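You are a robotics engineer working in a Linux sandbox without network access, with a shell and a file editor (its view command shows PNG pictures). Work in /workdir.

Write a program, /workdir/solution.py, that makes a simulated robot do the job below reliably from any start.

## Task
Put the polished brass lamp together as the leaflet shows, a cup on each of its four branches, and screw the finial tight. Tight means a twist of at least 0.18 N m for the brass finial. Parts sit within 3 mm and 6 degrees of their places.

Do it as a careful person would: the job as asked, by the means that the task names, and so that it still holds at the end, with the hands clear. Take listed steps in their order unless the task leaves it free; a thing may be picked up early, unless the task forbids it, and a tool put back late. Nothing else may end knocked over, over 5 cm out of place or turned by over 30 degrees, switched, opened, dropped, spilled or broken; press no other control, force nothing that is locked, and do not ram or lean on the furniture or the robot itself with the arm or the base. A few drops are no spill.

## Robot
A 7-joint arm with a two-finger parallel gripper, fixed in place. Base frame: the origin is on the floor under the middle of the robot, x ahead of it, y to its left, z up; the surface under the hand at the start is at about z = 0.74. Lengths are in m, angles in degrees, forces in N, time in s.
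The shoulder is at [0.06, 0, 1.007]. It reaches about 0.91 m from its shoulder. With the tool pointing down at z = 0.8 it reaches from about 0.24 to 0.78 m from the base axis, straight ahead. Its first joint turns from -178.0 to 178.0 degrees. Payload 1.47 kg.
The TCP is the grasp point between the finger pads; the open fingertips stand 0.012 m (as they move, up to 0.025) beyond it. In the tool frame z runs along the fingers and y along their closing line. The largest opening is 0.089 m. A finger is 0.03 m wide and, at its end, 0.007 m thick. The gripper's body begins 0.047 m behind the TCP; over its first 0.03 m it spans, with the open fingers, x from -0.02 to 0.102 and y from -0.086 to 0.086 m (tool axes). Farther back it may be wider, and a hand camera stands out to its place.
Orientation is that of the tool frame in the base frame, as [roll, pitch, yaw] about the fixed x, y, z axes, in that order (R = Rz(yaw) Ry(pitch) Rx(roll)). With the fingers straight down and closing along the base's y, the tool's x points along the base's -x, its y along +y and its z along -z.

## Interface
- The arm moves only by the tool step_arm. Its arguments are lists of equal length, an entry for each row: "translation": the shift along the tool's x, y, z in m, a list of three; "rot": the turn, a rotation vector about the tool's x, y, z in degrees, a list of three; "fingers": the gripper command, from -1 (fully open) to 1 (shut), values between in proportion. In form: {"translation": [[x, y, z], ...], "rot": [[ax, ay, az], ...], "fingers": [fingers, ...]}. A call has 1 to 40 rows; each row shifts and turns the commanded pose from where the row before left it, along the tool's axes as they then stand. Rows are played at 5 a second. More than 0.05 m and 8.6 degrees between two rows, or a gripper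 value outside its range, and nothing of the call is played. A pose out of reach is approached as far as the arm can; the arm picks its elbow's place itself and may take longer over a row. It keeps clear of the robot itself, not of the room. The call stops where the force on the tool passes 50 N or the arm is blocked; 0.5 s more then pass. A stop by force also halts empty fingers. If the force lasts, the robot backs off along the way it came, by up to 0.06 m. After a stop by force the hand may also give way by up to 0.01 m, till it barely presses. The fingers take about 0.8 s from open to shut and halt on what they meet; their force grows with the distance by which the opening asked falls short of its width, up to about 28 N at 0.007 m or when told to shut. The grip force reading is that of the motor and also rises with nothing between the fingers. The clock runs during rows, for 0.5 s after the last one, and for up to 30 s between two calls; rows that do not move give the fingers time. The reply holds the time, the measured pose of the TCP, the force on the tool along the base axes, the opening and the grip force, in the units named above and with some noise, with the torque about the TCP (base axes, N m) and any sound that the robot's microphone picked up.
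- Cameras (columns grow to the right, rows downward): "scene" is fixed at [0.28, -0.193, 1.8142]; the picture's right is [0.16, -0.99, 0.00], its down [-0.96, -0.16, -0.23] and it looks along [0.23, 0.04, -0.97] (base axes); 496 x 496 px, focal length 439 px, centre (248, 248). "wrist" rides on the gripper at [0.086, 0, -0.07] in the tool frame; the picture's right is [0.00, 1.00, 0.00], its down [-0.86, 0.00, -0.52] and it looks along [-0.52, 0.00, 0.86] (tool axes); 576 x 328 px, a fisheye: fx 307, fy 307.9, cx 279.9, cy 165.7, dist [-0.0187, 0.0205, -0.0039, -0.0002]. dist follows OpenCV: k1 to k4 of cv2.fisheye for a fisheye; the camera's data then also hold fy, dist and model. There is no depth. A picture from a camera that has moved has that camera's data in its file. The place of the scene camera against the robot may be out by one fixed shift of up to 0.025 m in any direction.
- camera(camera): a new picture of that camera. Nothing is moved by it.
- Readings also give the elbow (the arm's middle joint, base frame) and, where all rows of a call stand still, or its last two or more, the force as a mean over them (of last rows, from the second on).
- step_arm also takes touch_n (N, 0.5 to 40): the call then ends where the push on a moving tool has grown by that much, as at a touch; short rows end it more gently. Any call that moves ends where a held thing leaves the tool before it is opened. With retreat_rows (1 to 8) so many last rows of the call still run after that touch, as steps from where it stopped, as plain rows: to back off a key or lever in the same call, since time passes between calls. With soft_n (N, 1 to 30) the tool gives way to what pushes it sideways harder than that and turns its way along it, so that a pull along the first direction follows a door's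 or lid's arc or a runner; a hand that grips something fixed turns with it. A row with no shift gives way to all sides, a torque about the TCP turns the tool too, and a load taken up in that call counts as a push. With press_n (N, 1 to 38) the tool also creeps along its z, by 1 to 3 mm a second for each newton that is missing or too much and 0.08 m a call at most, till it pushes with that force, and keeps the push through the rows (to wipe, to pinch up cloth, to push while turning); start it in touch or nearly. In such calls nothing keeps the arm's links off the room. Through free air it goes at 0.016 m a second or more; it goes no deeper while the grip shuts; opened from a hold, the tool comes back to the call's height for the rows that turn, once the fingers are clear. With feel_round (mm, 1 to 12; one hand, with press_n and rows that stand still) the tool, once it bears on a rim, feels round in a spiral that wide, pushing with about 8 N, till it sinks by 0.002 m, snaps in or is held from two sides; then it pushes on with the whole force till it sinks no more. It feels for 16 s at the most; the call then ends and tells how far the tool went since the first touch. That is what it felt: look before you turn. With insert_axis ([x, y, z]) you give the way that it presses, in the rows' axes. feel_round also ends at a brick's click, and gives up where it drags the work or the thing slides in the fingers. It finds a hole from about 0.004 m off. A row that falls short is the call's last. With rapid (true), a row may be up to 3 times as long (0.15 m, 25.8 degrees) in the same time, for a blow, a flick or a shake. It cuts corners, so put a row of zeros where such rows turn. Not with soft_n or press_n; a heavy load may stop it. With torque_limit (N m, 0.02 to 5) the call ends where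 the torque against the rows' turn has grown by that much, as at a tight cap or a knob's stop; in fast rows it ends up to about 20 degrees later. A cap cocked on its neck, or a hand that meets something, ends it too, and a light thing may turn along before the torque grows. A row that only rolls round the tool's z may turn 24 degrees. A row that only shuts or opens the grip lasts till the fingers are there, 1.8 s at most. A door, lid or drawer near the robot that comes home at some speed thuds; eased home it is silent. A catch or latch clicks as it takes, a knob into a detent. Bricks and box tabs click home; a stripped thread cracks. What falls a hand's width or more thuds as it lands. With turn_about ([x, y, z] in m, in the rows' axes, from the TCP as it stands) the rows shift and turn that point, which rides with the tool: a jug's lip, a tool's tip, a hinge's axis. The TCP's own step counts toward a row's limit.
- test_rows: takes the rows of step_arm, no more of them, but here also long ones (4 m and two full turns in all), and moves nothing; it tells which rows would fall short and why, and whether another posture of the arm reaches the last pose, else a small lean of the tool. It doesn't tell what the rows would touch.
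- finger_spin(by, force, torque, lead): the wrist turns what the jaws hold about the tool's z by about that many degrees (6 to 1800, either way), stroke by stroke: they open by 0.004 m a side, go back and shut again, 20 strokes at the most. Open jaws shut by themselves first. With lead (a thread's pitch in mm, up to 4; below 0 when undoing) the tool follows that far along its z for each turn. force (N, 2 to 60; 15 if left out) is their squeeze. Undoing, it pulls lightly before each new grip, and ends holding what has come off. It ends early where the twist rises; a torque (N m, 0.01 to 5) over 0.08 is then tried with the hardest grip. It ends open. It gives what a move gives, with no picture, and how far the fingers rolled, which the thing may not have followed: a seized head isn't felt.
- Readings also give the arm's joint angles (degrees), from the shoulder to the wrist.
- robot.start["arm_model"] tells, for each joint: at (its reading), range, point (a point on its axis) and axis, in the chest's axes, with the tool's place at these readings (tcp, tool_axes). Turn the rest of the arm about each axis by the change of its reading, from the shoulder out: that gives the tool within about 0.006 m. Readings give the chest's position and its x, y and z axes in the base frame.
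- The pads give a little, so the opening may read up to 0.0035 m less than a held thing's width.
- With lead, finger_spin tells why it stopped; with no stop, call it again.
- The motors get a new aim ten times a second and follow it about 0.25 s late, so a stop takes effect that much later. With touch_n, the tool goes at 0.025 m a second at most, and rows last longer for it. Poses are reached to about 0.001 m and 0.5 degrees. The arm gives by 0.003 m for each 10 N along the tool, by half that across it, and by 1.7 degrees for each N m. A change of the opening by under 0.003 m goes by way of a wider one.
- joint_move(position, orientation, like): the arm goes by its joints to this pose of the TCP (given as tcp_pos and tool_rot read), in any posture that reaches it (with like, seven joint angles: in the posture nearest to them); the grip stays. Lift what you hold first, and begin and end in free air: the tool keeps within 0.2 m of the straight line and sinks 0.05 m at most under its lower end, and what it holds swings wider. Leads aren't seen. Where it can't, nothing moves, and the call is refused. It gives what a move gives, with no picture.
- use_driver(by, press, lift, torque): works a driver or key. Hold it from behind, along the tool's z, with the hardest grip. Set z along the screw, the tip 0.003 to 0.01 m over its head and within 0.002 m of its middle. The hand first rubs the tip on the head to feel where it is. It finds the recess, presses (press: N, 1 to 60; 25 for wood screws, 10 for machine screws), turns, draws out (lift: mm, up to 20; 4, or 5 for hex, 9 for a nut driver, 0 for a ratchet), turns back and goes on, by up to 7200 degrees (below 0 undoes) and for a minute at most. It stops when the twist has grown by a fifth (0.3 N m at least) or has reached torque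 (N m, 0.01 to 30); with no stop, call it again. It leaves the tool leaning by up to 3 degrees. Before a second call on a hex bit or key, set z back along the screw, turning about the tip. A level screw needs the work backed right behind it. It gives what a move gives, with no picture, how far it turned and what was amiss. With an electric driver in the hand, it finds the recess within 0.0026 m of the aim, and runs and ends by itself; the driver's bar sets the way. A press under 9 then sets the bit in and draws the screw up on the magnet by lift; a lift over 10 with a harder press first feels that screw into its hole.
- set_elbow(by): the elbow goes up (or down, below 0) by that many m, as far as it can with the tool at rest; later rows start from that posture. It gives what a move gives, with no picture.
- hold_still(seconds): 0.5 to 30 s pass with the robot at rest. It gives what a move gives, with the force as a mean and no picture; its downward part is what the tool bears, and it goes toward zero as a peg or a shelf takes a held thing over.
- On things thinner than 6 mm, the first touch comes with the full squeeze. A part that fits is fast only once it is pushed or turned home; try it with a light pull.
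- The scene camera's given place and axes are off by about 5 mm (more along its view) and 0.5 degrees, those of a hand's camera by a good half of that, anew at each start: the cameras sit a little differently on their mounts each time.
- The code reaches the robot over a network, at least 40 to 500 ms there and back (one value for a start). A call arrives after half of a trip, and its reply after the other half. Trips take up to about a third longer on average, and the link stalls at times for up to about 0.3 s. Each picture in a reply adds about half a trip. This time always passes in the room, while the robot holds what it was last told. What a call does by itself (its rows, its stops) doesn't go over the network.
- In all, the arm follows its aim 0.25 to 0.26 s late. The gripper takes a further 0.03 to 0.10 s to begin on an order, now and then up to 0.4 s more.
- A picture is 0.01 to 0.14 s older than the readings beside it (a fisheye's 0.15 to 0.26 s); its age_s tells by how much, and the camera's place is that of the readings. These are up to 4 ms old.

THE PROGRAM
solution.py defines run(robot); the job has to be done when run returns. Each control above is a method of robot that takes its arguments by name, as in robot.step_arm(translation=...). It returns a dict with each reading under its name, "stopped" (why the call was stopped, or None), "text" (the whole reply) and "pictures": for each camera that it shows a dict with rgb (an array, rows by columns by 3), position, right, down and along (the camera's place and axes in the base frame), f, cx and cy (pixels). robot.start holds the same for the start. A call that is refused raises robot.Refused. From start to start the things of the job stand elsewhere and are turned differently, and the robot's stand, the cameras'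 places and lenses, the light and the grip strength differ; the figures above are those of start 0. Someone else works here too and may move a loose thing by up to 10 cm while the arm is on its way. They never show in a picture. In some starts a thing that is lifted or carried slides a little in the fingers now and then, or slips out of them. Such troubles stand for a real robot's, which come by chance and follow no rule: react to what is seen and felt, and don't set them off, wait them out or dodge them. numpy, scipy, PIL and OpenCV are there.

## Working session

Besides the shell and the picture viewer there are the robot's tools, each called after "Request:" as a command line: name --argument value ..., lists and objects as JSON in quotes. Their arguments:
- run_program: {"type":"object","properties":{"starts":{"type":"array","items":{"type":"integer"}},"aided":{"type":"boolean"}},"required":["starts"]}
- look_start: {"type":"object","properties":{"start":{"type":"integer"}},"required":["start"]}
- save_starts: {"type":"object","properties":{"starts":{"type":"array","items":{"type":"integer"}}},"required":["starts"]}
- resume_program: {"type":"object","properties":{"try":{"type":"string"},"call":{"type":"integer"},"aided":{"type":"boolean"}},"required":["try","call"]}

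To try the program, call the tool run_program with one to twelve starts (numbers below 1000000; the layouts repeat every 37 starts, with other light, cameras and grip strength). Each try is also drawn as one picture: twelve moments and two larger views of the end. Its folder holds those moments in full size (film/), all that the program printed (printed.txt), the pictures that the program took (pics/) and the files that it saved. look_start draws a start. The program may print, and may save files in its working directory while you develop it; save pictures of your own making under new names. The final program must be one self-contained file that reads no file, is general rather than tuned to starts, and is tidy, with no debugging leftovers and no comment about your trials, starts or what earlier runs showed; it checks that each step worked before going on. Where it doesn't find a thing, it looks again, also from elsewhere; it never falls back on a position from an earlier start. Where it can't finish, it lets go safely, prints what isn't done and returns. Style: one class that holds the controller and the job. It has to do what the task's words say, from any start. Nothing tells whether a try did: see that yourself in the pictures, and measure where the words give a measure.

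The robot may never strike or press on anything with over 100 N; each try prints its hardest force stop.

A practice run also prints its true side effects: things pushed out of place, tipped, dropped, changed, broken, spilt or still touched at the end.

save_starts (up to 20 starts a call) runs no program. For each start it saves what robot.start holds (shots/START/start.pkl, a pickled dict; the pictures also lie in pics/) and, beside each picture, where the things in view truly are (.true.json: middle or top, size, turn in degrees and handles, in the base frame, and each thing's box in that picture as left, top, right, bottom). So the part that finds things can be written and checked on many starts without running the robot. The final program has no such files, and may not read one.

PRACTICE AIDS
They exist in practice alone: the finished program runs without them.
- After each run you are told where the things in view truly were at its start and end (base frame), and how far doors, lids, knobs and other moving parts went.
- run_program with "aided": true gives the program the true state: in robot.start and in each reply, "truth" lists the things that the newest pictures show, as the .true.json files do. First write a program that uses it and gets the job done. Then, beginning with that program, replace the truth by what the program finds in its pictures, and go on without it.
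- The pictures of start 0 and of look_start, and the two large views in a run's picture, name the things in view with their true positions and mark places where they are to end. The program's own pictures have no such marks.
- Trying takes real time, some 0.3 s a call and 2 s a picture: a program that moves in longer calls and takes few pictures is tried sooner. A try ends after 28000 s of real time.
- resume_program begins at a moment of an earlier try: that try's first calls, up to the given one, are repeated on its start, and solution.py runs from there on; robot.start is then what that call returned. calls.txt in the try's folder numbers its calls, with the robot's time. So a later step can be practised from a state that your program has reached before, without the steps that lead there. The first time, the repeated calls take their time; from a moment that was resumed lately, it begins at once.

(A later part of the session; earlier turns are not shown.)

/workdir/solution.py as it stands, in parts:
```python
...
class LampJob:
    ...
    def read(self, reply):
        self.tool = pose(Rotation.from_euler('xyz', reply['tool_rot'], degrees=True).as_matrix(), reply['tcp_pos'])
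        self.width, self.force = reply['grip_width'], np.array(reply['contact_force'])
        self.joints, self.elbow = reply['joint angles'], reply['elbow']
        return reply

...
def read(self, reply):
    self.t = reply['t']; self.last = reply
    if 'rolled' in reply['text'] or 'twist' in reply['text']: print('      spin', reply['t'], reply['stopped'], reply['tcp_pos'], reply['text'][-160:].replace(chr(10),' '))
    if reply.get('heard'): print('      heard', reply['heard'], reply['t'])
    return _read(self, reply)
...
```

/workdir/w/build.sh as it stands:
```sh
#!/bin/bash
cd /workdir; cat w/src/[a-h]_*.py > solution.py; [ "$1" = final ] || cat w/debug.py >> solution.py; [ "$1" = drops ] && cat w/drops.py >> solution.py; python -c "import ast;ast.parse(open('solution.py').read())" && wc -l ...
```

```bash
cd /workdir; sed -n 1,310p w/src/h_job.py
```

```text
# ---------------------------------------------------------------- the job

SPANS = (60, 60, 85, 72, 95, 66, 78, 90)


class LampJob:
    """The robot's controller and the job. A step that did not work raises RuntimeError."""

    def __init__(self, robot):
        self.robot = robot
        self.arm = make_arm(robot.start)
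        self.fingers = -1.0
        self.grey = None
        self.mount = np.zeros(7)
        self.lamp, self.loose, self.fixtures, self.failed = [], [], [], []
        self.outline = None
        self.held = None
        self.tight = False
        self.moves = Counter()
        self.troubles, self.known = 0, False
        self.read(robot.start)

    # ------------------------------------------------------------ moving

    def read(self, reply):
        self.tool = pose(Rotation.from_euler('xyz', reply['tool_rot'], degrees=True).as_matrix(), reply['tcp_pos'])
        self.width, self.force = reply['grip_width'], np.array(reply['contact_force'])
        self.joints, self.elbow = reply['joint angles'], reply['elbow']
        return reply

    def play(self, steps, **options):
        """Play rows given as poses relative to the tool. Tells why they were stopped."""
        reply = self.read(self.robot.step_arm(
            translation=[s[:3, 3].tolist() for s in steps], rot=[rotation_vector(s).tolist() for s in steps],
            fingers=[self.fingers] * len(steps), **options))
        if self.held and not self.holding():
            raise RuntimeError(f'the {self.held.name} has slipped out of the fingers')
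        return reply['stopped'] or ''

    def move(self, poses, **options):
        """Take the tool through poses. False if a touch (touch_n) ended the move early."""
        end = poses[-1]
        while poses:
            path = [self.tool]
            for T in poses:
                path += straight(path[-1], T, 0.022 if self.held else 0.048, 8.4)
            played, poses = path[:41], path[41:]
            stop = self.play([inverse(a) @ b for a, b in zip(played, played[1:])], **options)
            if 'as much as was asked' in stop:
                return False
            if 'left the tool' in stop:
                poses = path[1 + np.argmin([np.dot(apart(self.tool, T), (200, 1)) for T in played[:-1]]):]
            elif stop:
                raise RuntimeError(stop)
        if np.greater(apart(self.tool, end), (0.02, 5)).any():
            raise RuntimeError('the arm fell short of its aim')
        return True

    def trim(self, aim):
        """Take out what is left of the arm's error at a pose."""
        for _ in range(3):
            if np.less(apart(self.tool, aim), (0.35 * MM, 0.35)).all():
                break
            self.move([aim])

    def grip(self, width):
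        self.fingers = float(np.clip(1 - 2 * width / OPEN, -1, 1))
        self.play([pose()])

    def holding(self):
        return self.held is not None and self.width > 0.5 * self.held.hold.grip.width

    def world(self, skip=None, lamp=None):
        return make_world(self.arm, without((lamp or self.lamp) + self.loose, [skip]), self.fixtures, self.failed)

    def lift_elbow(self):
        sag = postures(self.arm, [self.tool])[2][0, 0, 2] - self.elbow[2]
        if sag > 0.025:
            self.read(self.robot.set_elbow(by=sag))

    def climb(self):
        """Rise to the level at which the empty hand is above everything."""
        world, boxes = self.world(), hand_boxes(self.width, self.width)
        back = self.tool @ shift(-Z * overhang(world, self.tool, boxes))
        self.move([back] + rise(back, hand_corners(boxes), world.level))
        self.lift_elbow()

    def travel(self, way_in):
        self.climb()
        if abs(self.joints[2]) > 90:
            self.home()
        self.move(swing(self.tool, way_in[0]) + way_in[1:])

    def home(self):
        """Rise high over the table and take up the plain elbow-up posture there."""
        self.move(straight(self.tool, within_reach(shift(Z * max(1.13 - self.tool[2, 3], 0)) @ self.tool)))
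        azimuth = float(np.clip(polar(self.tool)[0], -52, 78))
        home = from_polar(azimuth, 0.46, 0.123, 0, 0, 0)
        try:
            self.read(self.robot.joint_move(position=home[:3, 3].tolist(), orientation=[180, 0, azimuth],
                                            like=postures(self.arm, [home])[1][0].tolist()))
        except self.robot.Refused:
            self.move(swing(self.tool, home))

    # ------------------------------------------------------------ seeing

    def picture(self):
        time.sleep(0.3)
        return self.robot.camera(camera='wrist')['pictures']['wrist'], placed(finger_mesh(self.width), self.tool)

    def view(self, picture, fingers):
        view = make_view(picture, self.grey, fingers)
        set_mount(view, self.mount)
        return view

    def look(self):
        return self.view(*self.picture())

    def tour(self, stations):
        """Views from a row of poses high over the table."""
        self.fingers, shots = -1.0, []
        for station in stations:
            self.move(swing(self.tool, within_reach(station)))
            shots.append(self.picture())
        if self.grey is None:
            self.grey = table_colour([picture for picture, _ in shots])
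        return [self.view(*shot) for shot in shots]

    def table_views(self, middle, span):
        """Views of a sector of the table: of its near part on the way out and of its far part on the way back."""
        azimuths = np.linspace(max(middle - span, -95), min(middle + span, 115), span // 12 + 1)
        azimuths = azimuths[::-1] if polar(self.tool)[0] > middle else azimuths
        return self.tour([from_polar(a, 0.46, 0.083, 0, 0, 0) for a in azimuths]
                         + [from_polar(a, 0.52, 0.07, 0, -38, 0) for a in azimuths[::-1]])

    def lamp_views(self):
        """Views from all round the top of the lamp."""
        azimuth, radius = polar(self.lamp[0].pose)[:2]
        height = self.world().level + 0.02 - SHOULDER[2]
        spins = sorted((-135, -45, 45, 135), reverse=bool(polar(self.tool)[5] > 0))
        return self.tour([from_polar(azimuth, radius, height, 0, 0, spin) for spin in spins])

    def bodies(self, skip):
        """Faces of the lamp's parts and of the held one, which may hide others."""
        parts = without(self.lamp + ([self.held] if self.held else []), skip)
        return [apply(part.pose, part.kind.mesh.faces) for part in parts]

    def track(self, parts, views, slack, reaches=(9, 5, 3, 2)):
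        """Refit some parts of the lamp as one body. Tells how well and with how much edge the views bear them out."""
        mesh, others = assembly(parts), self.bodies(parts)
        T = fit(mesh, pose(), views, slack, reaches, others, pivot=parts[0].pose[:3, 3])
        for part in parts:
            part.pose = T @ part.pose
        return agreement(mesh, T, views, others)

    def crown(self):
        """The ring, which may turn on the rod, and what it carries."""
        return [part for part in self.lamp if part.name in ('branch ring', 'branch', 'cup')]

    def find_crown(self, views):
        """Find the crown at whatever turn it stands; an uneven load may tip it a little."""
        if crown := self.crown():
            for part in crown:
                part.pose = in_place(part)
            mesh, others, centre = assembly(crown), self.bodies(crown), crown[0].pose[:3, 3]
            widest = 45 if len(crown) == 1 else 180
            angle = max(range(-widest, widest, 3),
                        key=lambda a: agreement(mesh, turn(Z, a, centre), views, others)[0] - abs(a) / 20000)
            for part in crown:
                part.pose = turn(Z, angle, centre) @ part.pose
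            tip = 1.5 if 1 < len(crown) < 5 else 0.01
            self.track(crown, views, (0.7, 0.7, tip / 3, tip, tip, 3), (8, 5, 3, 2))

    def find_lamp(self, views):
        """Refit the lamp where it was or where a wide disc of brass is seen, whichever fits best."""
        results, poses = [], [part.pose for part in self.lamp]
        for place in [poses[0][:3, 3]] * bool(self.mount.any()) + list(large_discs(views)):
            for part, T in zip(self.lamp, poses):
                part.pose = shift(place - poses[0][:3, 3]) @ T
            close = best_views(views, place + 0.05 * Z)
            quality = self.track(self.lamp, close, (10, 10, 0.01, 0.01, 0.01, 0.01), (12, 8, 5, 3, 2))[0]
            results.append((quality, [part.pose for part in self.lamp]))
        quality, poses = max(results, key=lambda r: r[0])
        for part, T in zip(self.lamp, poses):
            part.pose = T
        if quality < 0.2:
            raise RuntimeError('the lamp is not to be seen')

    def calibrate(self, views):
        """Find how the camera sits on its mount, from views of the bare foot and its rod."""
        for reach in (12, 8, 5, 3, 2, 2):
            self.mount = calibrate(self.mount, [(self.lamp[0], views)], reach)
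        for view in views:
            set_mount(view, self.mount)

    def survey(self, span):
        """Find the lamp, the rack, the leaflet and every loose part, within an angle to either side of the lamp."""
        if not self.mount.any():
            self.lamp = [make_part('foot', shift(Z * TABLE))]
            self.find_lamp(self.table_views(10, span - 25))
        views = self.table_views(polar(self.lamp[0].pose)[0], span)
        leaflet = find_leaflet(views)
        for view in views:
            cover(view, leaflet, 4)
        self.fixtures = [cloud(leaflet, 0.012), cloud(ROBOT_BASE, 0.02)]
        self.find_lamp(views)
        if not self.mount.any():
            self.calibrate(views + self.lamp_views())
        elif len(self.lamp) > 1:
            self.inspect()
        self.fixtures.append(cloud(find_rack(views), 4 * MM))
        for view in views:
            cover(view, assembly(self.lamp), 3)
        wanted = self.missing()
        self.loose = name_parts(list(find_parts(views, sorted(set(wanted)))), wanted)
        if self.outline is None and len(self.loose) > 3:
            self.outline = ConvexHull([part.pose[:2, 3] for part in self.loose]).equations

    def sight(self, part, reaches):
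        """Refit a loose part in a new picture."""
        view, others = self.look(), self.bodies([part])
        part.pose = settle(part.kind, part.pose, [view], others, reaches)
        if agreement(part.kind.mesh, part.pose, [view], others)[0] < 0.2:
            raise RuntimeError(f'the {part.name} is not where it was seen')

    def find_in_hand(self, view, doubt=False):
        """Refit the held part. False if the view does not bear it out."""
        part = self.held
        part.pose, quality = refit_held(part.hold, self.tool, view, self.bodies([part]), doubt)
        part.hold.pose = inverse(self.tool) @ part.pose
        return quality > 0.15

    def sight_work(self, goal, doubt=False):
        """Refit the held part and the place on the lamp that it is to go to, in one picture."""
        view = self.look()
        held = self.find_in_hand(view, doubt)
        quality, length = self.track(self.lamp, [view], (3, 3, 0.01, 0.01, 0.01, 0.01))
        if quality < 0.1 and length > 300:
            raise RuntimeError('the lamp is not where it was seen')
        if goal.base is not self.lamp[0]:
            self.track(self.crown(), [view], (0.5, 0.5, 0.01, 0.2, 0.2, 1.5))
        if goal.base.name == 'branch':
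            self.track([goal.base], [view], (0.3, 0.3, 0.3, 0.5, 0.7, 1.5), (4, 3, 2))
        return held

    def seated(self, part, views):
        """Refit a part of the lamp, and note whether the views show it and whether it is askew. True if it sits well."""
        aim, fits = in_place(part), []
        for height in (0, THREAD) if part.name in ('branch', 'finial') else (0,):
            part.pose = shift(Z * height) @ aim
            fits.append((self.track([part], views, (0.7, 0.7, 3, 2, 2, 3 if 'branch' in part.name else 0.05))[0], part.pose))
        quality, part.pose = max(fits, key=lambda f: f[0])
        part.seen = quality > 0.24
        part.askew = np.greater(apart(aim, part.pose), (3 * MM, 8 if 'branch' in part.name else 6)).any()
        if part.name not in OUTER_PARTS or not part.seen:
            part.pose = in_place(part)
        return part.seen and not part.askew

    def inspect(self):
        """Look the lamp over and strike off the parts that are not there. True if all are."""
        self.climb()
        views, count = self.lamp_views(), len(self.lamp)
        self.track(self.lamp, views, (3, 3, 0.01, 0.01, 0.01, 0.01))
        self.find_crown(views)
        for part in self.lamp[1:]:
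            if part.name in OUTER_PARTS or not part.seen:
                self.seated(part, views)
        self.lamp[1:] = [part for part in self.lamp[1:] if part.seen and part.goal.base.seen]
        return len(self.lamp) == count

    def confirm(self):
        if not self.inspect():
            raise RuntimeError('a part is not seen in its place on the lamp')

    # ------------------------------------------------------------ handling

    def pick(self, part, grasp):
        """Take a part by a planned grasp and lift it. False if a close look calls for a new plan."""
        hold = grasp.hold
        part.pose = grasp.tool @ hold.pose
        self.fingers = float(1 - 2 * hold.grip.opened / OPEN)
        self.failed.append(grasp.tool)
        self.travel(grasp.way_in)
        self.sight(part, (12, 8, 5, 3, 2))
        aim = part.pose @ inverse(hold.pose)
        if np.greater(apart(aim, grasp.tool), (0.008, 12)).any():
            self.failed.pop()
            return False
        if not self.move(way_out(aim, hold, grasp.back)[-2::-1] + [aim @ shift(-Z * 4 * MM)], touch_n=5):
            raise RuntimeError(f'the hand met something on its way to the {part.name}')
        self.sight(part, (6, 4, 3, 2))
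        aim = part.pose @ inverse(hold.pose)
        self.trim(aim @ shift(-Z * 2 * MM))
        self.move([aim], touch_n=5)
        self.grip(0)
        in_tool = inverse(self.tool) @ part.pose
        hold.pose = shift(-Y * apply(in_tool, hold.grip.contact)) @ in_tool
        if not 0.85 * hold.grip.width - 2 * MM < self.width < hold.grip.width + 4.5 * MM:
            raise RuntimeError(f'the fingers did not close on the {part.name}')
        self.held, self.loose, self.lamp = part, without(self.loose, [part]), without(self.lamp, [part])
        part.hold, part.goal, part.origin, part.seen, part.askew = hold, None, part.pose, False, False
        self.tight &= part.name != 'finial'
        free = shift(grasp.lift) @ self.tool
        self.move(straight(self.tool, free, 0.01) + rise(free, laden(hold), CARRYING_LEVEL))
        if not self.find_in_hand(self.look()):
            raise RuntimeError(f'the {part.name} is not in the fingers as planned')
        self.failed.pop()
        return True

    def height_over(self, goal):
```

```bash
cd /workdir; sed -n 311,600p w/src/h_job.py; cat w/debug.py
```

```text
        """How far the held part is above its goal."""
        return self.tool[2, 3] - tool_at(self.held.hold, goal, 0)[2, 3]

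    def engage(self, goal, doubt):
        """Start the held part on the rod, or push it home on a pin or in a socket, feeling for the way where needed."""
        part, hover = self.held, goal.travel + 4 * MM
        if not self.sight_work(goal, doubt):
            raise RuntimeError(f'the {part.name} is not in the fingers as it was')
        self.move([tool_at(part.hold, goal, goal.travel + 0.02)])
        if free := self.move(straight(self.tool, tool_at(part.hold, goal, hover), 5 * MM), touch_n=3):
            self.sight_work(goal)
            self.trim(tool_at(part.hold, goal, hover))
            free = self.move(straight(self.tool, shift(-Z * 11 * MM) @ self.tool, 3 * MM), touch_n=3)
        start, on_rod = self.tool[:2, 3], goal.base is self.lamp[0]
        good, enough = (goal.travel - 4 * MM,) * 2 if on_rod else (3 * MM, goal.travel - 7 * MM)
        if free and not on_rod:
            self.lower(goal, -0.01)
        if self.height_over(goal) > good:
            self.play([pose()] * 3, press_n=4, feel_round=3, insert_axis=(-self.tool[2, :3]).tolist())
            if not on_rod and good < self.height_over(goal) < goal.travel - 3 * MM:
                self.lower(goal, -0.01)
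        return -9 * MM < self.height_over(goal) < enough and norm(self.tool[:2, 3] - start) < 5.5 * MM

    def lower(self, goal, height, touch=4):
        """Slide the held part down to a height over its goal, giving way to side forces, or until it bears."""
        line, stalls, weight = self.tool[:2, 3], 0, self.held.kind.weight
        while (above := self.height_over(goal)) > height + 0.7 * MM and stalls < 2:
            side = self.force[:2]
            if norm(side) > 1.5:
                line = self.tool[:2, 3] + np.clip(side * 0.2 * MM, -MM, MM)
            near = above < 0.012
            aim = tool_at(self.held.hold, goal, max(height, above - 6 * MM) if near else max(height, above - 0.03, 0.008))
            aim[:2, 3] = line
            free = self.move(straight(self.tool, aim, 2.5 * MM if near else 0.01), touch_n=touch + weight)
            bears = not free or self.force[2] > touch
            if bears and self.height_over(goal) < 3 * MM or self.force[2] > touch + 6:
                break
            stalls += self.height_over(goal) > above - MM

    def pivot(self, goal, last):
        """Swing the hand about the pads to a pitch while the rod holds the part upright, so that the rod passes the palm."""
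        hold = self.held.hold
        level = max(pivot_height(hold, goal), 0)
        self.lower(goal, level, 12)
        if (short := level - self.height_over(goal)) > 3 * MM:
            self.move([shift(Z * short) @ self.tool])
        contact, axis = apply(self.tool @ hold.pose, hold.grip.contact), self.tool[:3, 1]
        angle = last - pitch(hold)
        beyond = angle + np.sign(angle) * (0.5 + np.degrees(1.8 * MM / hold.kind.height))
        angles = [*np.linspace(0, beyond, int(abs(beyond) / 4) + 2)[1:], angle]
        self.move([turn(axis, a, contact) @ self.tool for a in angles])
        self.held.hold = pitched(hold, last)

    def tighten(self, finial):
        """Screw the finial down from above until it takes the twist."""
        aim = spinning_pose(self.arm, finial)
        self.fingers = 1 - 2 * 0.06 / OPEN
        self.travel([within_reach(shift(Z * height) @ aim) for height in (0.07, 0.05, 0.03, 0.015)])
        view = self.look()
        self.track(self.lamp, [view], (3, 3, 0.01, 0.01, 0.01, 0.01))
        if agreement(finial.kind.mesh, finial.pose, [view], self.bodies([finial]))[0] < 0.15:
            raise RuntimeError('the finial is not where it was seen')
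        aim = spinning_pose(self.arm, finial)
        if not self.move(straight(self.tool, aim, 0.01), touch_n=5):
            raise RuntimeError('the hand met something on its way to the finial')
        self.trim(aim)
        for _ in range(5):
            reply = self.read(self.robot.finger_spin(by=1800, force=20, torque=0.3, lead=1.25))
            self.tight = 'rose to the torque' in (reply['stopped'] or '')
            if self.tight:
                break
        self.grip(0.06)
        self.confirm()

    def let_go(self):
        """Open the fingers and draw the hand back."""
        part, self.held = self.held, None
        part.pose = self.tool @ part.hold.pose
        self.grip(part.hold.grip.opened)
        self.move(straight(self.tool, self.tool @ shift(-Z * 0.04), 0.02))
        return part

    def set_on_table(self, goal):
        part = self.held
        self.find_in_hand(self.look())
        self.trim(tool_at(part.hold, goal, 0.016))
        self.lower(goal, -0.012, 2)
        self.loose.append(self.let_go())
        part.pose = rested(part.kind, part.pose)

    def set_on_lamp(self, goal, last_pitch):
        part = self.held
        part.goal = goal
        for doubt in (False, False, True):
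            if self.engage(goal, doubt):
                break
            self.move(straight(self.tool, shift(Z * (goal.travel + goal.standoff - self.height_over(goal))) @ self.tool, 0.01))
        else:
            raise RuntimeError(f'the {part.name} does not go on')
        try:
            if last_pitch:
                self.pivot(goal, last_pitch)
            if goal.base is self.lamp[0]:
                self.lower(goal, -7 * MM)
        finally:
            self.lamp.append(self.let_go())
            part.pose = in_place(part)
        part.seen = part.name not in ('branch', 'finial') and self.seated(part, [self.look()])
        if not part.seen:
            self.confirm()

    def place(self, goal, last_pitch=None):
        """Bring the held part to a goal and leave it there."""
        world, hold = self.world(), self.held.hold
        track = clear_track(world, self.outline, self.tool, hold, tool_at(hold, goal, goal.travel + goal.standoff))
        self.lift_elbow()
        self.move(low_route(world, track, hold))
        if goal.travel:
            self.set_on_lamp(goal, last_pitch)
        else:
            self.set_on_table(goal)

    def put_down(self):
        """Leave the held part on the table: upright if the hand allows it, at worst where it was taken."""
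        part, world = self.held, self.world()
        part.goal = None
        for rest in part.kind.rests:
            if placing := plan_placing(world, part.hold, table_goals(world, self.outline, part.kind, rest)):
                return self.place(placing.goal)
        self.place(make_goal(Record(pose=part.origin), pose()))

    # ------------------------------------------------------------ the steps

    def missing(self):
        names = list(STEPS)
        for part in self.lamp[1:]:
            names.remove(part.name)
        return names

    def transfer(self, part, goals):
        """Set about bringing a part to one of some goals. False if there is no way to."""
        world = self.world(skip=part)
        grasp = plan_transfer(world, part, goals)
        if grasp and self.pick(part, grasp):
            world.room = 0.3 * MM
            if not (placing := plan_placing(world, part.hold, goals)):
                raise RuntimeError(f'the {part.name} cannot be set down as it is held')
            self.place(placing.goal, placing.pitch)
            self.troubles = 0
        return grasp is not None

    def relocate(self, part):
        """Move a part to a free spot within easy reach; a round one is set more upright if the hand allows it."""
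        if self.moves[part.name] > 2 * STEPS.count(part.name):
            return False
        world, now = self.world(part, lamp_to_come(self.lamp, 'cup')), nearest_rest(part.kind, part.pose)
        rests = [rest for rest in part.kind.rests if rest is now or part.kind.round and lean(rest) < lean(now)]
        moved = any(self.transfer(part, table_goals(world, self.outline, part.kind, rest)) for rest in rests)
        self.moves[part.name] += moved
        return moved

    def drag(self, part):
        """Draw a part that cannot be gripped where it lies along the table. False if there is no way to."""
        if not (drag := plan_dragging(self.world(skip=part), part)):
            return False
        self.fingers = 1.0
        self.travel(drag.way_in)
        if self.move(way_out(drag.tool, drag.hold, drag.back)[-2::-1] + [drag.tool], touch_n=4):
            self.trim(drag.tool)
            if not self.move(straight(self.tool, shift(-Z * 0.012) @ self.tool, 2 * MM), touch_n=3):
                self.play([shift(drag.by @ self.tool[:3, :3] / 20)] * 20, press_n=6, insert_axis=(-self.tool[2, :3]).tolist())
        self.move([shift(Z * 0.01) @ self.tool])
        self.troubles, self.known = self.troubles + 1, False
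        return True

    def clear_around(self, part):
        """Move a neighbour of a part, if only loose things keep the hand from it."""
        near = [other for other in self.loose if other.name and 0 < apart(other.pose, part.pose)[0] < 0.17]
        return (can_take(make_world(self.arm, self.lamp, self.fixtures), part) and not can_take(self.world(part), part)
                and any(self.relocate(other) for other in sorted(near, key=lambda other: apart(other.pose, part.pose)[0])))

    def free_socket(self, part):
        """Move a branch on the lamp that keeps the hand from mounting another one. False if none is in the way."""
        mounted = [other for other in self.lamp if other.name == part.name == 'branch']
        bare = without(self.lamp, mounted)
        grasp = mounted and plan_transfer(self.world(part, bare), part, lamp_goals(bare, 'branch'))
        if not grasp:
            return False
        goal = grasp.placing.goal
        palm = apply(tool_at(grasp.hold, goal, goal.travel + goal.standoff), -0.03 * Z)

        def clear(T):
            return norm(apply(T, CUP_SEAT) - palm) > 0.15

        sockets = [goal for goal in lamp_goals(self.lamp, 'branch') if clear(goal.base.pose @ goal.offset)]
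        return any(self.transfer(other, sockets) or self.relocate(other) for other in mounted if not clear(other.pose))

    def make_way(self):
        """Move the parts that the growing lamp would put out of reach."""
        for part in [part for part in self.loose if part.name in STEPS[STEPS.index('branch'):]]:
            if not can_take(self.world(part, lamp_to_come(self.lamp, part.name)), part):
                self.relocate(part)

    def put_on(self, part):
        return self.transfer(part, lamp_goals(self.lamp, part.name))

    def mount_part(self, name):
        """Put a part of this name on the lamp, or else move it or a neighbour so that this can be done."""
        parts = sorted((part for part in self.loose if part.name == name), key=lambda part: -norm(part.pose[:2, 3]))
        if not parts:
            return self.search_lamp(name)
        lying = [part for part in parts if lean(part.pose) > 45]
        ways = ([(way, part) for part in lying for way in (self.put_on, self.free_socket, self.relocate)]
                + [(way, part) for way in (self.put_on, self.relocate, self.free_socket) for part in without(parts, lying)]
                + [(way, part) for way in (self.clear_around, self.drag) for part in parts])
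        if not any(way(part) for way, part in ways):
            raise RuntimeError(f'there is no way to take the {name}')

    def search_lamp(self, name):
        """Look whether a part that is not on the table is on the lamp after all."""
        count, goals = len(self.lamp), lamp_goals(self.lamp, name)[::len(YAWS) if KINDS[name].round else 1]
        self.lamp += [make_part(name, goal.base.pose @ goal.offset, goal) for goal in goals]
        self.inspect()
        if len(self.lamp) <= count:
            raise RuntimeError(f'no {name} is to be seen')

    def unfinished(self):
        """The parts on the lamp that have yet to be set straight or screwed down."""
        return [part for part in self.lamp if part.name in OUTER_PARTS and part.askew or part.name == 'finial' and not self.tight]

    def finish(self, part):
        """Screw the finial tight, or take a branch or a cup off and put it on afresh."""
        part.retries += 1
        if part.name == 'finial':
            self.tighten(part)
        elif load := [other for other in self.lamp[1:] if other.goal.base is part]:
            self.relocate(load[0])
        elif not self.transfer(part, lamp_goals(without(self.lamp, [part]), part.name)):
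            self.relocate(part)

    def clear_hand(self):
        """Get the hand empty and above everything."""
        if self.holding():
            self.put_down()
        elif self.held:
            part, self.held = self.held, None
            if part.goal:
                part.pose = part.goal.base.pose @ part.goal.offset
                self.lamp.append(part)
        if self.lamp and self.tool[2, 3] < 1.04:
            if self.fingers > 0.99:
                self.grip(self.width + 0.012)
            self.move(straight(self.tool, self.tool @ shift(-Z * 0.03), 0.02))
            self.climb()
        self.home()

    def run(self):
        for _ in range(100):
            try:
                if not self.known:
                    self.clear_hand()
                    if self.troubles >= len(SPANS):
                        break
                    self.survey(SPANS[self.troubles])
                    if len(self.crown()) < 2:
                        self.make_way()
                    self.known = True
                elif parts := [part for part in self.unfinished() if part.retries < 3]:
                    self.finish(parts[0])
                elif missing := self.missing():
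                    self.mount_part(missing[0])
                else:
                    self.confirm()
                    if all(part.retries >= 3 for part in self.unfinished()):
                        break
            except (RuntimeError, self.robot.Refused) as trouble:
                print('Trouble:', trouble)
                self.troubles, self.known = self.troubles + 1, False
        left = [f'{name} not on the lamp' for name in self.missing()] + [f'{part.name} not fast' for part in self.unfinished()]
        print('Not done: ' + ', '.join(left) if left else 'The lamp is assembled.')


def run(robot):
    LampJob(robot).run()


# ---- development hooks
import os, pickle
np.set_printoptions(precision=4, suppress=True, linewidth=200)
LOG = []
def _t(job): return f'{job.t:6.1f}'
def _pp(T): return f'{(T[:3,3]*1e3).round(1)} ln{lean(T):.1f} hd{heading(T[:,0]):.0f}'
_read = LampJob.read
def read(self, reply):
    self.t = reply['t']; self.last = reply
    if 'rolled' in reply['text'] or 'twist' in reply['text']: print('      spin', reply['t'], reply['stopped'], reply['tcp_pos'], reply['text'][-160:].replace(chr(10),' '))
    if reply.get('heard'): print('      heard', reply['heard'], reply['t'])
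    return _read(self, reply)
LampJob.read = read
_play = LampJob.play
def play(self, steps, **o):
    s = _play(self, steps, **o)
    if o or s or norm(self.force[:2]) > 2.5: print('     ', _t(self), 'play', len(steps), ' '.join(f'{k}={v:.1f}' for k, v in o.items() if k != 'insert_axis'), (self.tool[:3, 3] * 1e3).round(1), 'F', self.force, 'T', self.last['wrist_torque'], 'w', self.width, s[11:48])
    return s
LampJob.play = play
_picture = LampJob.picture
def picture(self):
    time.sleep(0.3)
    r = self.robot.camera(camera='wrist'); self.truth = r.get('truth'); self.npic = getattr(self, 'npic', -1) + 1
    self.note = dict(n=self.npic, t=self.t, tool=self.tool, width=self.width, pic=r['pictures']['wrist'], truth=self.truth, marks=[]); LOG.append(self.note)
    return r['pictures']['wrist'], placed(finger_mesh(self.width), self.tool)
LampJob.picture = picture
def _truth(self, part):
    if not getattr(self, 'truth', None): return ''
    c = apply(part.pose, part.kind.middle); t = min(self.truth, key=lambda t: norm(t['centre'] - c) + (part.name.split()[-1] not in t['name']))
    return f"| true {t['name']} d{((c - t['centre']) * 1e3).round(1)} tilt {t['tilt']}"
_agreement = agreement
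def agreement(*a, **k):
    global LASTQ
    LASTQ = _agreement(*a, **k); ALLQ.append(int(100 * LASTQ[0])); return LASTQ
ALLQ = []
def hook(name, say):
    f = getattr(LampJob, name)
    def g(self, *a, **k):
        del ALLQ[:]; before = [p.pose for p in self.lamp]; r = 'EXC'; c0 = time.process_time()
        try:
            r = f(self, *a, **k); return r
        finally:
            try:
                if hasattr(self, 'note'): self.note['marks'].append((name, [(p.name, p.pose) for p in self.lamp + self.loose + ([self.held] if self.held else [])]))
                print('  ', _t(self), f'#{getattr(self, "npic", -1)}', name, say(self, r, *a), 'EXC' if isinstance(r, str) else '')
            except Exception as e: print('hook', name, repr(e))
    setattr(LampJob, name, g)
hook('sight', lambda s, r, p, *a: f'{p.name} {_pp(p.pose)} q{ALLQ} {_truth(s, p)}')
hook('find_in_hand', lambda s, r, *a: f'{(apply(s.held.hold.pose, s.held.hold.grip.contact)*1e3).round(1)} pitch {pitch(s.held.hold):.1f} roll {np.degrees(s.held.hold.pose[1,2]):.1f} w{s.width} q{ALLQ[0]}>{max(ALLQ)} {_truth(s, s.held)}')
_track = LampJob.track
hook('track', lambda s, r, parts, *a: f'{parts[0].name}+{len(parts)-1} {_pp(parts[0].pose)} q{r[0]:.2f} len{r[1]:.0f} {_truth(s, parts[0])}')
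hook('seated', lambda s, r, p, *a: f'{p.name} {r} q{ALLQ} off {((p.pose-in_place(p))[:3,3]*1e3).round(1)} {apart(p.pose,in_place(p))[1]:.1f} {_truth(s, p)}')
hook('tighten', lambda s, r, *a: f'{s.tight} {a[0].askew}')
hook('calibrate', lambda s, r, *a: f'{s.mount[:3]*1e3} {np.degrees(s.mount[3:6])} {s.mount[6]:.4f} foot {_pp(s.lamp[0].pose)}')
hook('find_crown', lambda s, r, *a: f'q{ALLQ[::3]}' if len(ALLQ) < 40 else '')
hook('survey', lambda s, r, *a: '; '.join(f"{p.name} {apply(p.pose,p.kind.middle)[0]*1e3:.0f},{apply(p.pose,p.kind.middle)[1]*1e3:.0f} {lean(p.pose):.0f} q{getattr(p,'quality',0)*100:.0f}" for p in s.loose))
hook('engage', lambda s, r, g, *a: f'{r} depth {(g.travel - s.height_over(g))*1e3:.1f}')
hook('lower', lambda s, r, g, *a: f'above {s.height_over(g)*1e3:.1f} F {s.force}')
hook('pivot', lambda s, r, *a: f'w {s.width} F {s.force}')
_climb = LampJob.climb
def climb(self):
    _climb(self); sag = postures(self.arm, [self.tool])[2][0, 0, 2] - self.elbow[2]
    if sag > 0.015: print('      sag', round(sag, 3), np.round(self.last['joint angles']))
LampJob.climb = climb
_pick = LampJob.pick
def pick(self, part, grasp):
    print('==', _t(self), 'PICK', part.name, _pp(part.pose), f'grip {grasp.hold.grip.width*1e3:.0f} pitch {pitch(grasp.hold):.0f} cost {grasp.cost:.2f}', polar(grasp.tool).round(2))
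    return _pick(self, part, grasp)
LampJob.pick = pick
_place = LampJob.place
def place(self, goal, last=None):
    print('  ', _t(self), 'PLACE', 'lamp' if goal.travel else 'table', _pp(goal.base.pose @ goal.offset), last, polar(tool_at(self.held.hold, goal, 0)).round(2))
    return _place(self, goal, last)
_low = low_route
def low_route(world, track, hold):
    r = _low(world, track, hold); print('      route', ' '.join(f'{(apply(T, laden(hold))[:, 2].min() - TABLE) * 100:.0f}' for T in r)); return r
LampJob.place = place
def run(robot):
    job = LampJob(robot)
    try: job.run()
    except KeyboardInterrupt: pass
    finally:
        pickle.dump(dict(log=LOG, mount=job.mount, grey=job.grey), open('log.pkl', 'wb'))
        print('time', job.t, 'cpu', round(time.process_time()), '\n' + ' ' * 3200 + '.')
_drag = plan_dragging
def plan_dragging(world, part):
    g = _drag(world, part); print('== DRAG', part.name, _pp(part.pose), g and (polar(g.tool).round(3), g.by.round(3))); return g
```

```bash
cd /workdir; w/build.sh final; awk 'length>125{print FILENAME": "FNR": "length}' w/src/*.py | wc -l; awk 'length>125{print FILENAME": "FNR": "$0}' w/src/*.py; python -m pyflakes solution.py 2>&1 | head; ls shots | head -50 | tr '\n' ' '; ls runs | tail -30 | tr '\n' ' '; cat w/ev.sh
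```

```text
1707 solution.py
20
w/src/c_parts.py: 77:                                marks=[placed(box((14.8, 22.2), (-3.7, 3.7), (19, 20.05)), turn(Z, a)) for a in range(0, 360, 90)]),
w/src/c_parts.py: 83:     'finial': turned_part([(13.6, 0), (14, 15.3), (8.4, 19.2), (15.2, 26.7), (15.9, 32.8), (13.4, 39.8), (4.2, 52), (1.8, 60)],
w/src/e_search.py: 126:                  for name, kind in KINDS.items() if name in names for rest in (kind.props if way == 'propped' else kind.rests)
w/src/e_search.py: 174:     merit = np.array([[found[name].evidence / best.evidence + found[name].quality if name in found else -1 for name in wanted]
w/src/f_arm.py: 33:     return np.array([c for low, high in boxes for c in itertools.product((low[0], high[0]), (-high[1], high[1]), (low[2], high[2]))])
w/src/f_arm.py: 56:                   axes=unit(model['axis'] @ chest[:3, :3].T), tool=chest @ pose(np.transpose(model['tool_axes']), model['tcp']))
w/src/g_plan.py: 98:     return apply(tool, hold.corners)[:, 2].min() > TABLE + world.room / 2 and hand_gap(tool, hold.boxes, world.points) > world.room
w/src/g_plan.py: 107:             gap = min(gap, world.tree.query(apply(tool @ hold.pose, hold.kind.shell[::3]), distance_upper_bound=0.02)[0].min() - 2 * MM)
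w/src/g_plan.py: 136:                           @ shift([(side if tilt >= 0 else -side) * MM, 0, max(share * grip.depth, 2.5 * MM) - fingertip(grip.width)]))
w/src/g_plan.py: 153:                     hold.pose = hold.pose @ turn(Z, heading(hold.pose[2]) if grip.closing is Z else heading(hold.pose[1]) - 90)
w/src/g_plan.py: 154:                 found.append(Record(tool=tool, hold=hold, cost=cost + extra + max(1 - gap / 0.008, 0) + abs(polar(tool)[5]) / 500))
w/src/g_plan.py: 163:     options = [Record(goal=goal, pitch=angle, last=pitched(hold, angle) if angle else hold, cost=goal.cost + 0.4 * bool(angle))
w/src/g_plan.py: 221:     pulls.sort(key=lambda by: abs(norm((middle + by - SHOULDER)[:2]) - 0.43) - 2 * min(tall.query((middle + by)[:2])[0], 0.2))
w/src/g_plan.py: 226:         if route_cost(world, straight(tool, shift(by) @ tool, 0.01) + [tool], hold) < np.inf and plan_approach(world, drag) < np.inf:
w/src/g_plan.py: 314:             goals.append(make_goal(Record(pose=T), pose(), cost=cost.min() + extra + norm(T[:2, 2]) - T[:2, 2] @ unit(spot[:2])))
w/src/g_plan.py: 322:     return Record(arm=arm, points=points, tree=cKDTree(points), room=1.5 * MM, level=points[:, 2].max() + 0.02, failed=failed)
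w/src/h_job.py: 407:             self.move(straight(self.tool, shift(Z * (goal.travel + goal.standoff - self.height_over(goal))) @ self.tool, 0.01))
w/src/h_job.py: 481:                 self.play([shift(drag.by @ self.tool[:3, :3] / 20)] * 20, press_n=6, insert_axis=(-self.tool[2, :3]).tolist())
w/src/h_job.py: 539:         return [part for part in self.lamp if part.name in OUTER_PARTS and part.askew or part.name == 'finial' and not self.tight]
w/src/h_job.py: 589:         left = [f'{name} not on the lamp' for name in self.missing()] + [f'{part.name} not fast' for part in self.unfinished()]
python3.13: No module named pyflakes
0 1 10 11 12 13 14 15 16 17 18 19 2 20 21 22 23 24 25 26 27 28 29 3 30 31 32 33 34 35 36 4 5 6 7 8 9 020_start47 020_start48 020_start49 020_start51 020_start54 020_start60 021_start52 021_start53 021_start55 021_start58 021_start59 021_start61 021_start62 021_start63 021_start65 021_start67 022_start100 022_start101 022_start102 022_start103 022_start104 022_start105 022_start106 022_start107 022_start108 022_start109 022_start110 022_start111 023_start108 024_start103 #!/bin/bash
# ev.sh RUN  : main events
grep "Trouble\|Not done\|assembled\|seated.*False\|heard\|PLACE table\|feel_round\|tighten\|sag\|$2zzzz" runs/$1/printed.txt | sed 's/  */ /g' | cut -c1-${3:-150}
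```

```bash
cd /workdir; python - <<'E'
import ast,re,collections
src=open('solution.py').read()
t=ast.parse(src)
names=[n.name for n in ast.walk(t) if isinstance(n,(ast.FunctionDef,ast.ClassDef))]
for n in t.body:
    if isinstance(n,ast.Assign):
        names+=[x.id for tt in n.targets for x in ast.walk(tt) if isinstance(x,ast.Name)]
    if isinstance(n,(ast.Import,ast.ImportFrom)):
        names+=[a.asname or a.name for a in n.names]
for n in names:
    if len(re.findall(r'\b'+n+r'\b',src))<2: print('unused',n)
for f in ast.walk(t):
    if isinstance(f,ast.FunctionDef):
        st={x.id for x in ast.walk(f) if isinstance(x,ast.Name) and isinstance(x.ctx,ast.Store)}|{a.arg for a in f.args.args}
        ld={x.id for x in ast.walk(f) if isinstance(x,ast.Name) and isinstance(x.ctx,ast.Load)}
        if st-ld-{'_'}: print(f.name, st-ld-{'_'})
E
```

```text
unused wrap
unused __init__
find_parts {'count'}
```

```bash
cd /workdir; cp -r w/src w/src_024; python - <<'E'
exec(open('/workdir/w/ed.py').read())
import inspect
print(open('/workdir/w/ed.py').read())
E
```

```text
def sub(f,*pairs):
    s=open('/workdir/w/src/'+f).read()
    for a,b in pairs:
        assert s.count(a)==1,(f,a,s.count(a))
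        s=s.replace(a,b)
    open('/workdir/w/src/'+f,'w').write(s)
def method(f,name,new,indent='    '):
    import re
    s=open('/workdir/w/src/'+f).read()
    m=re.search(rf'^{indent}def {name}\(.*?(?=^\n*{indent}(?:def |# -|class )|^\n*def |^\n*# -|\Z)',s,re.S|re.M); assert m,name
    open('/workdir/w/src/'+f,'w').write(s[:m.start()]+new.strip('\n')+'\n'*bool(new)+s[m.end():])
```

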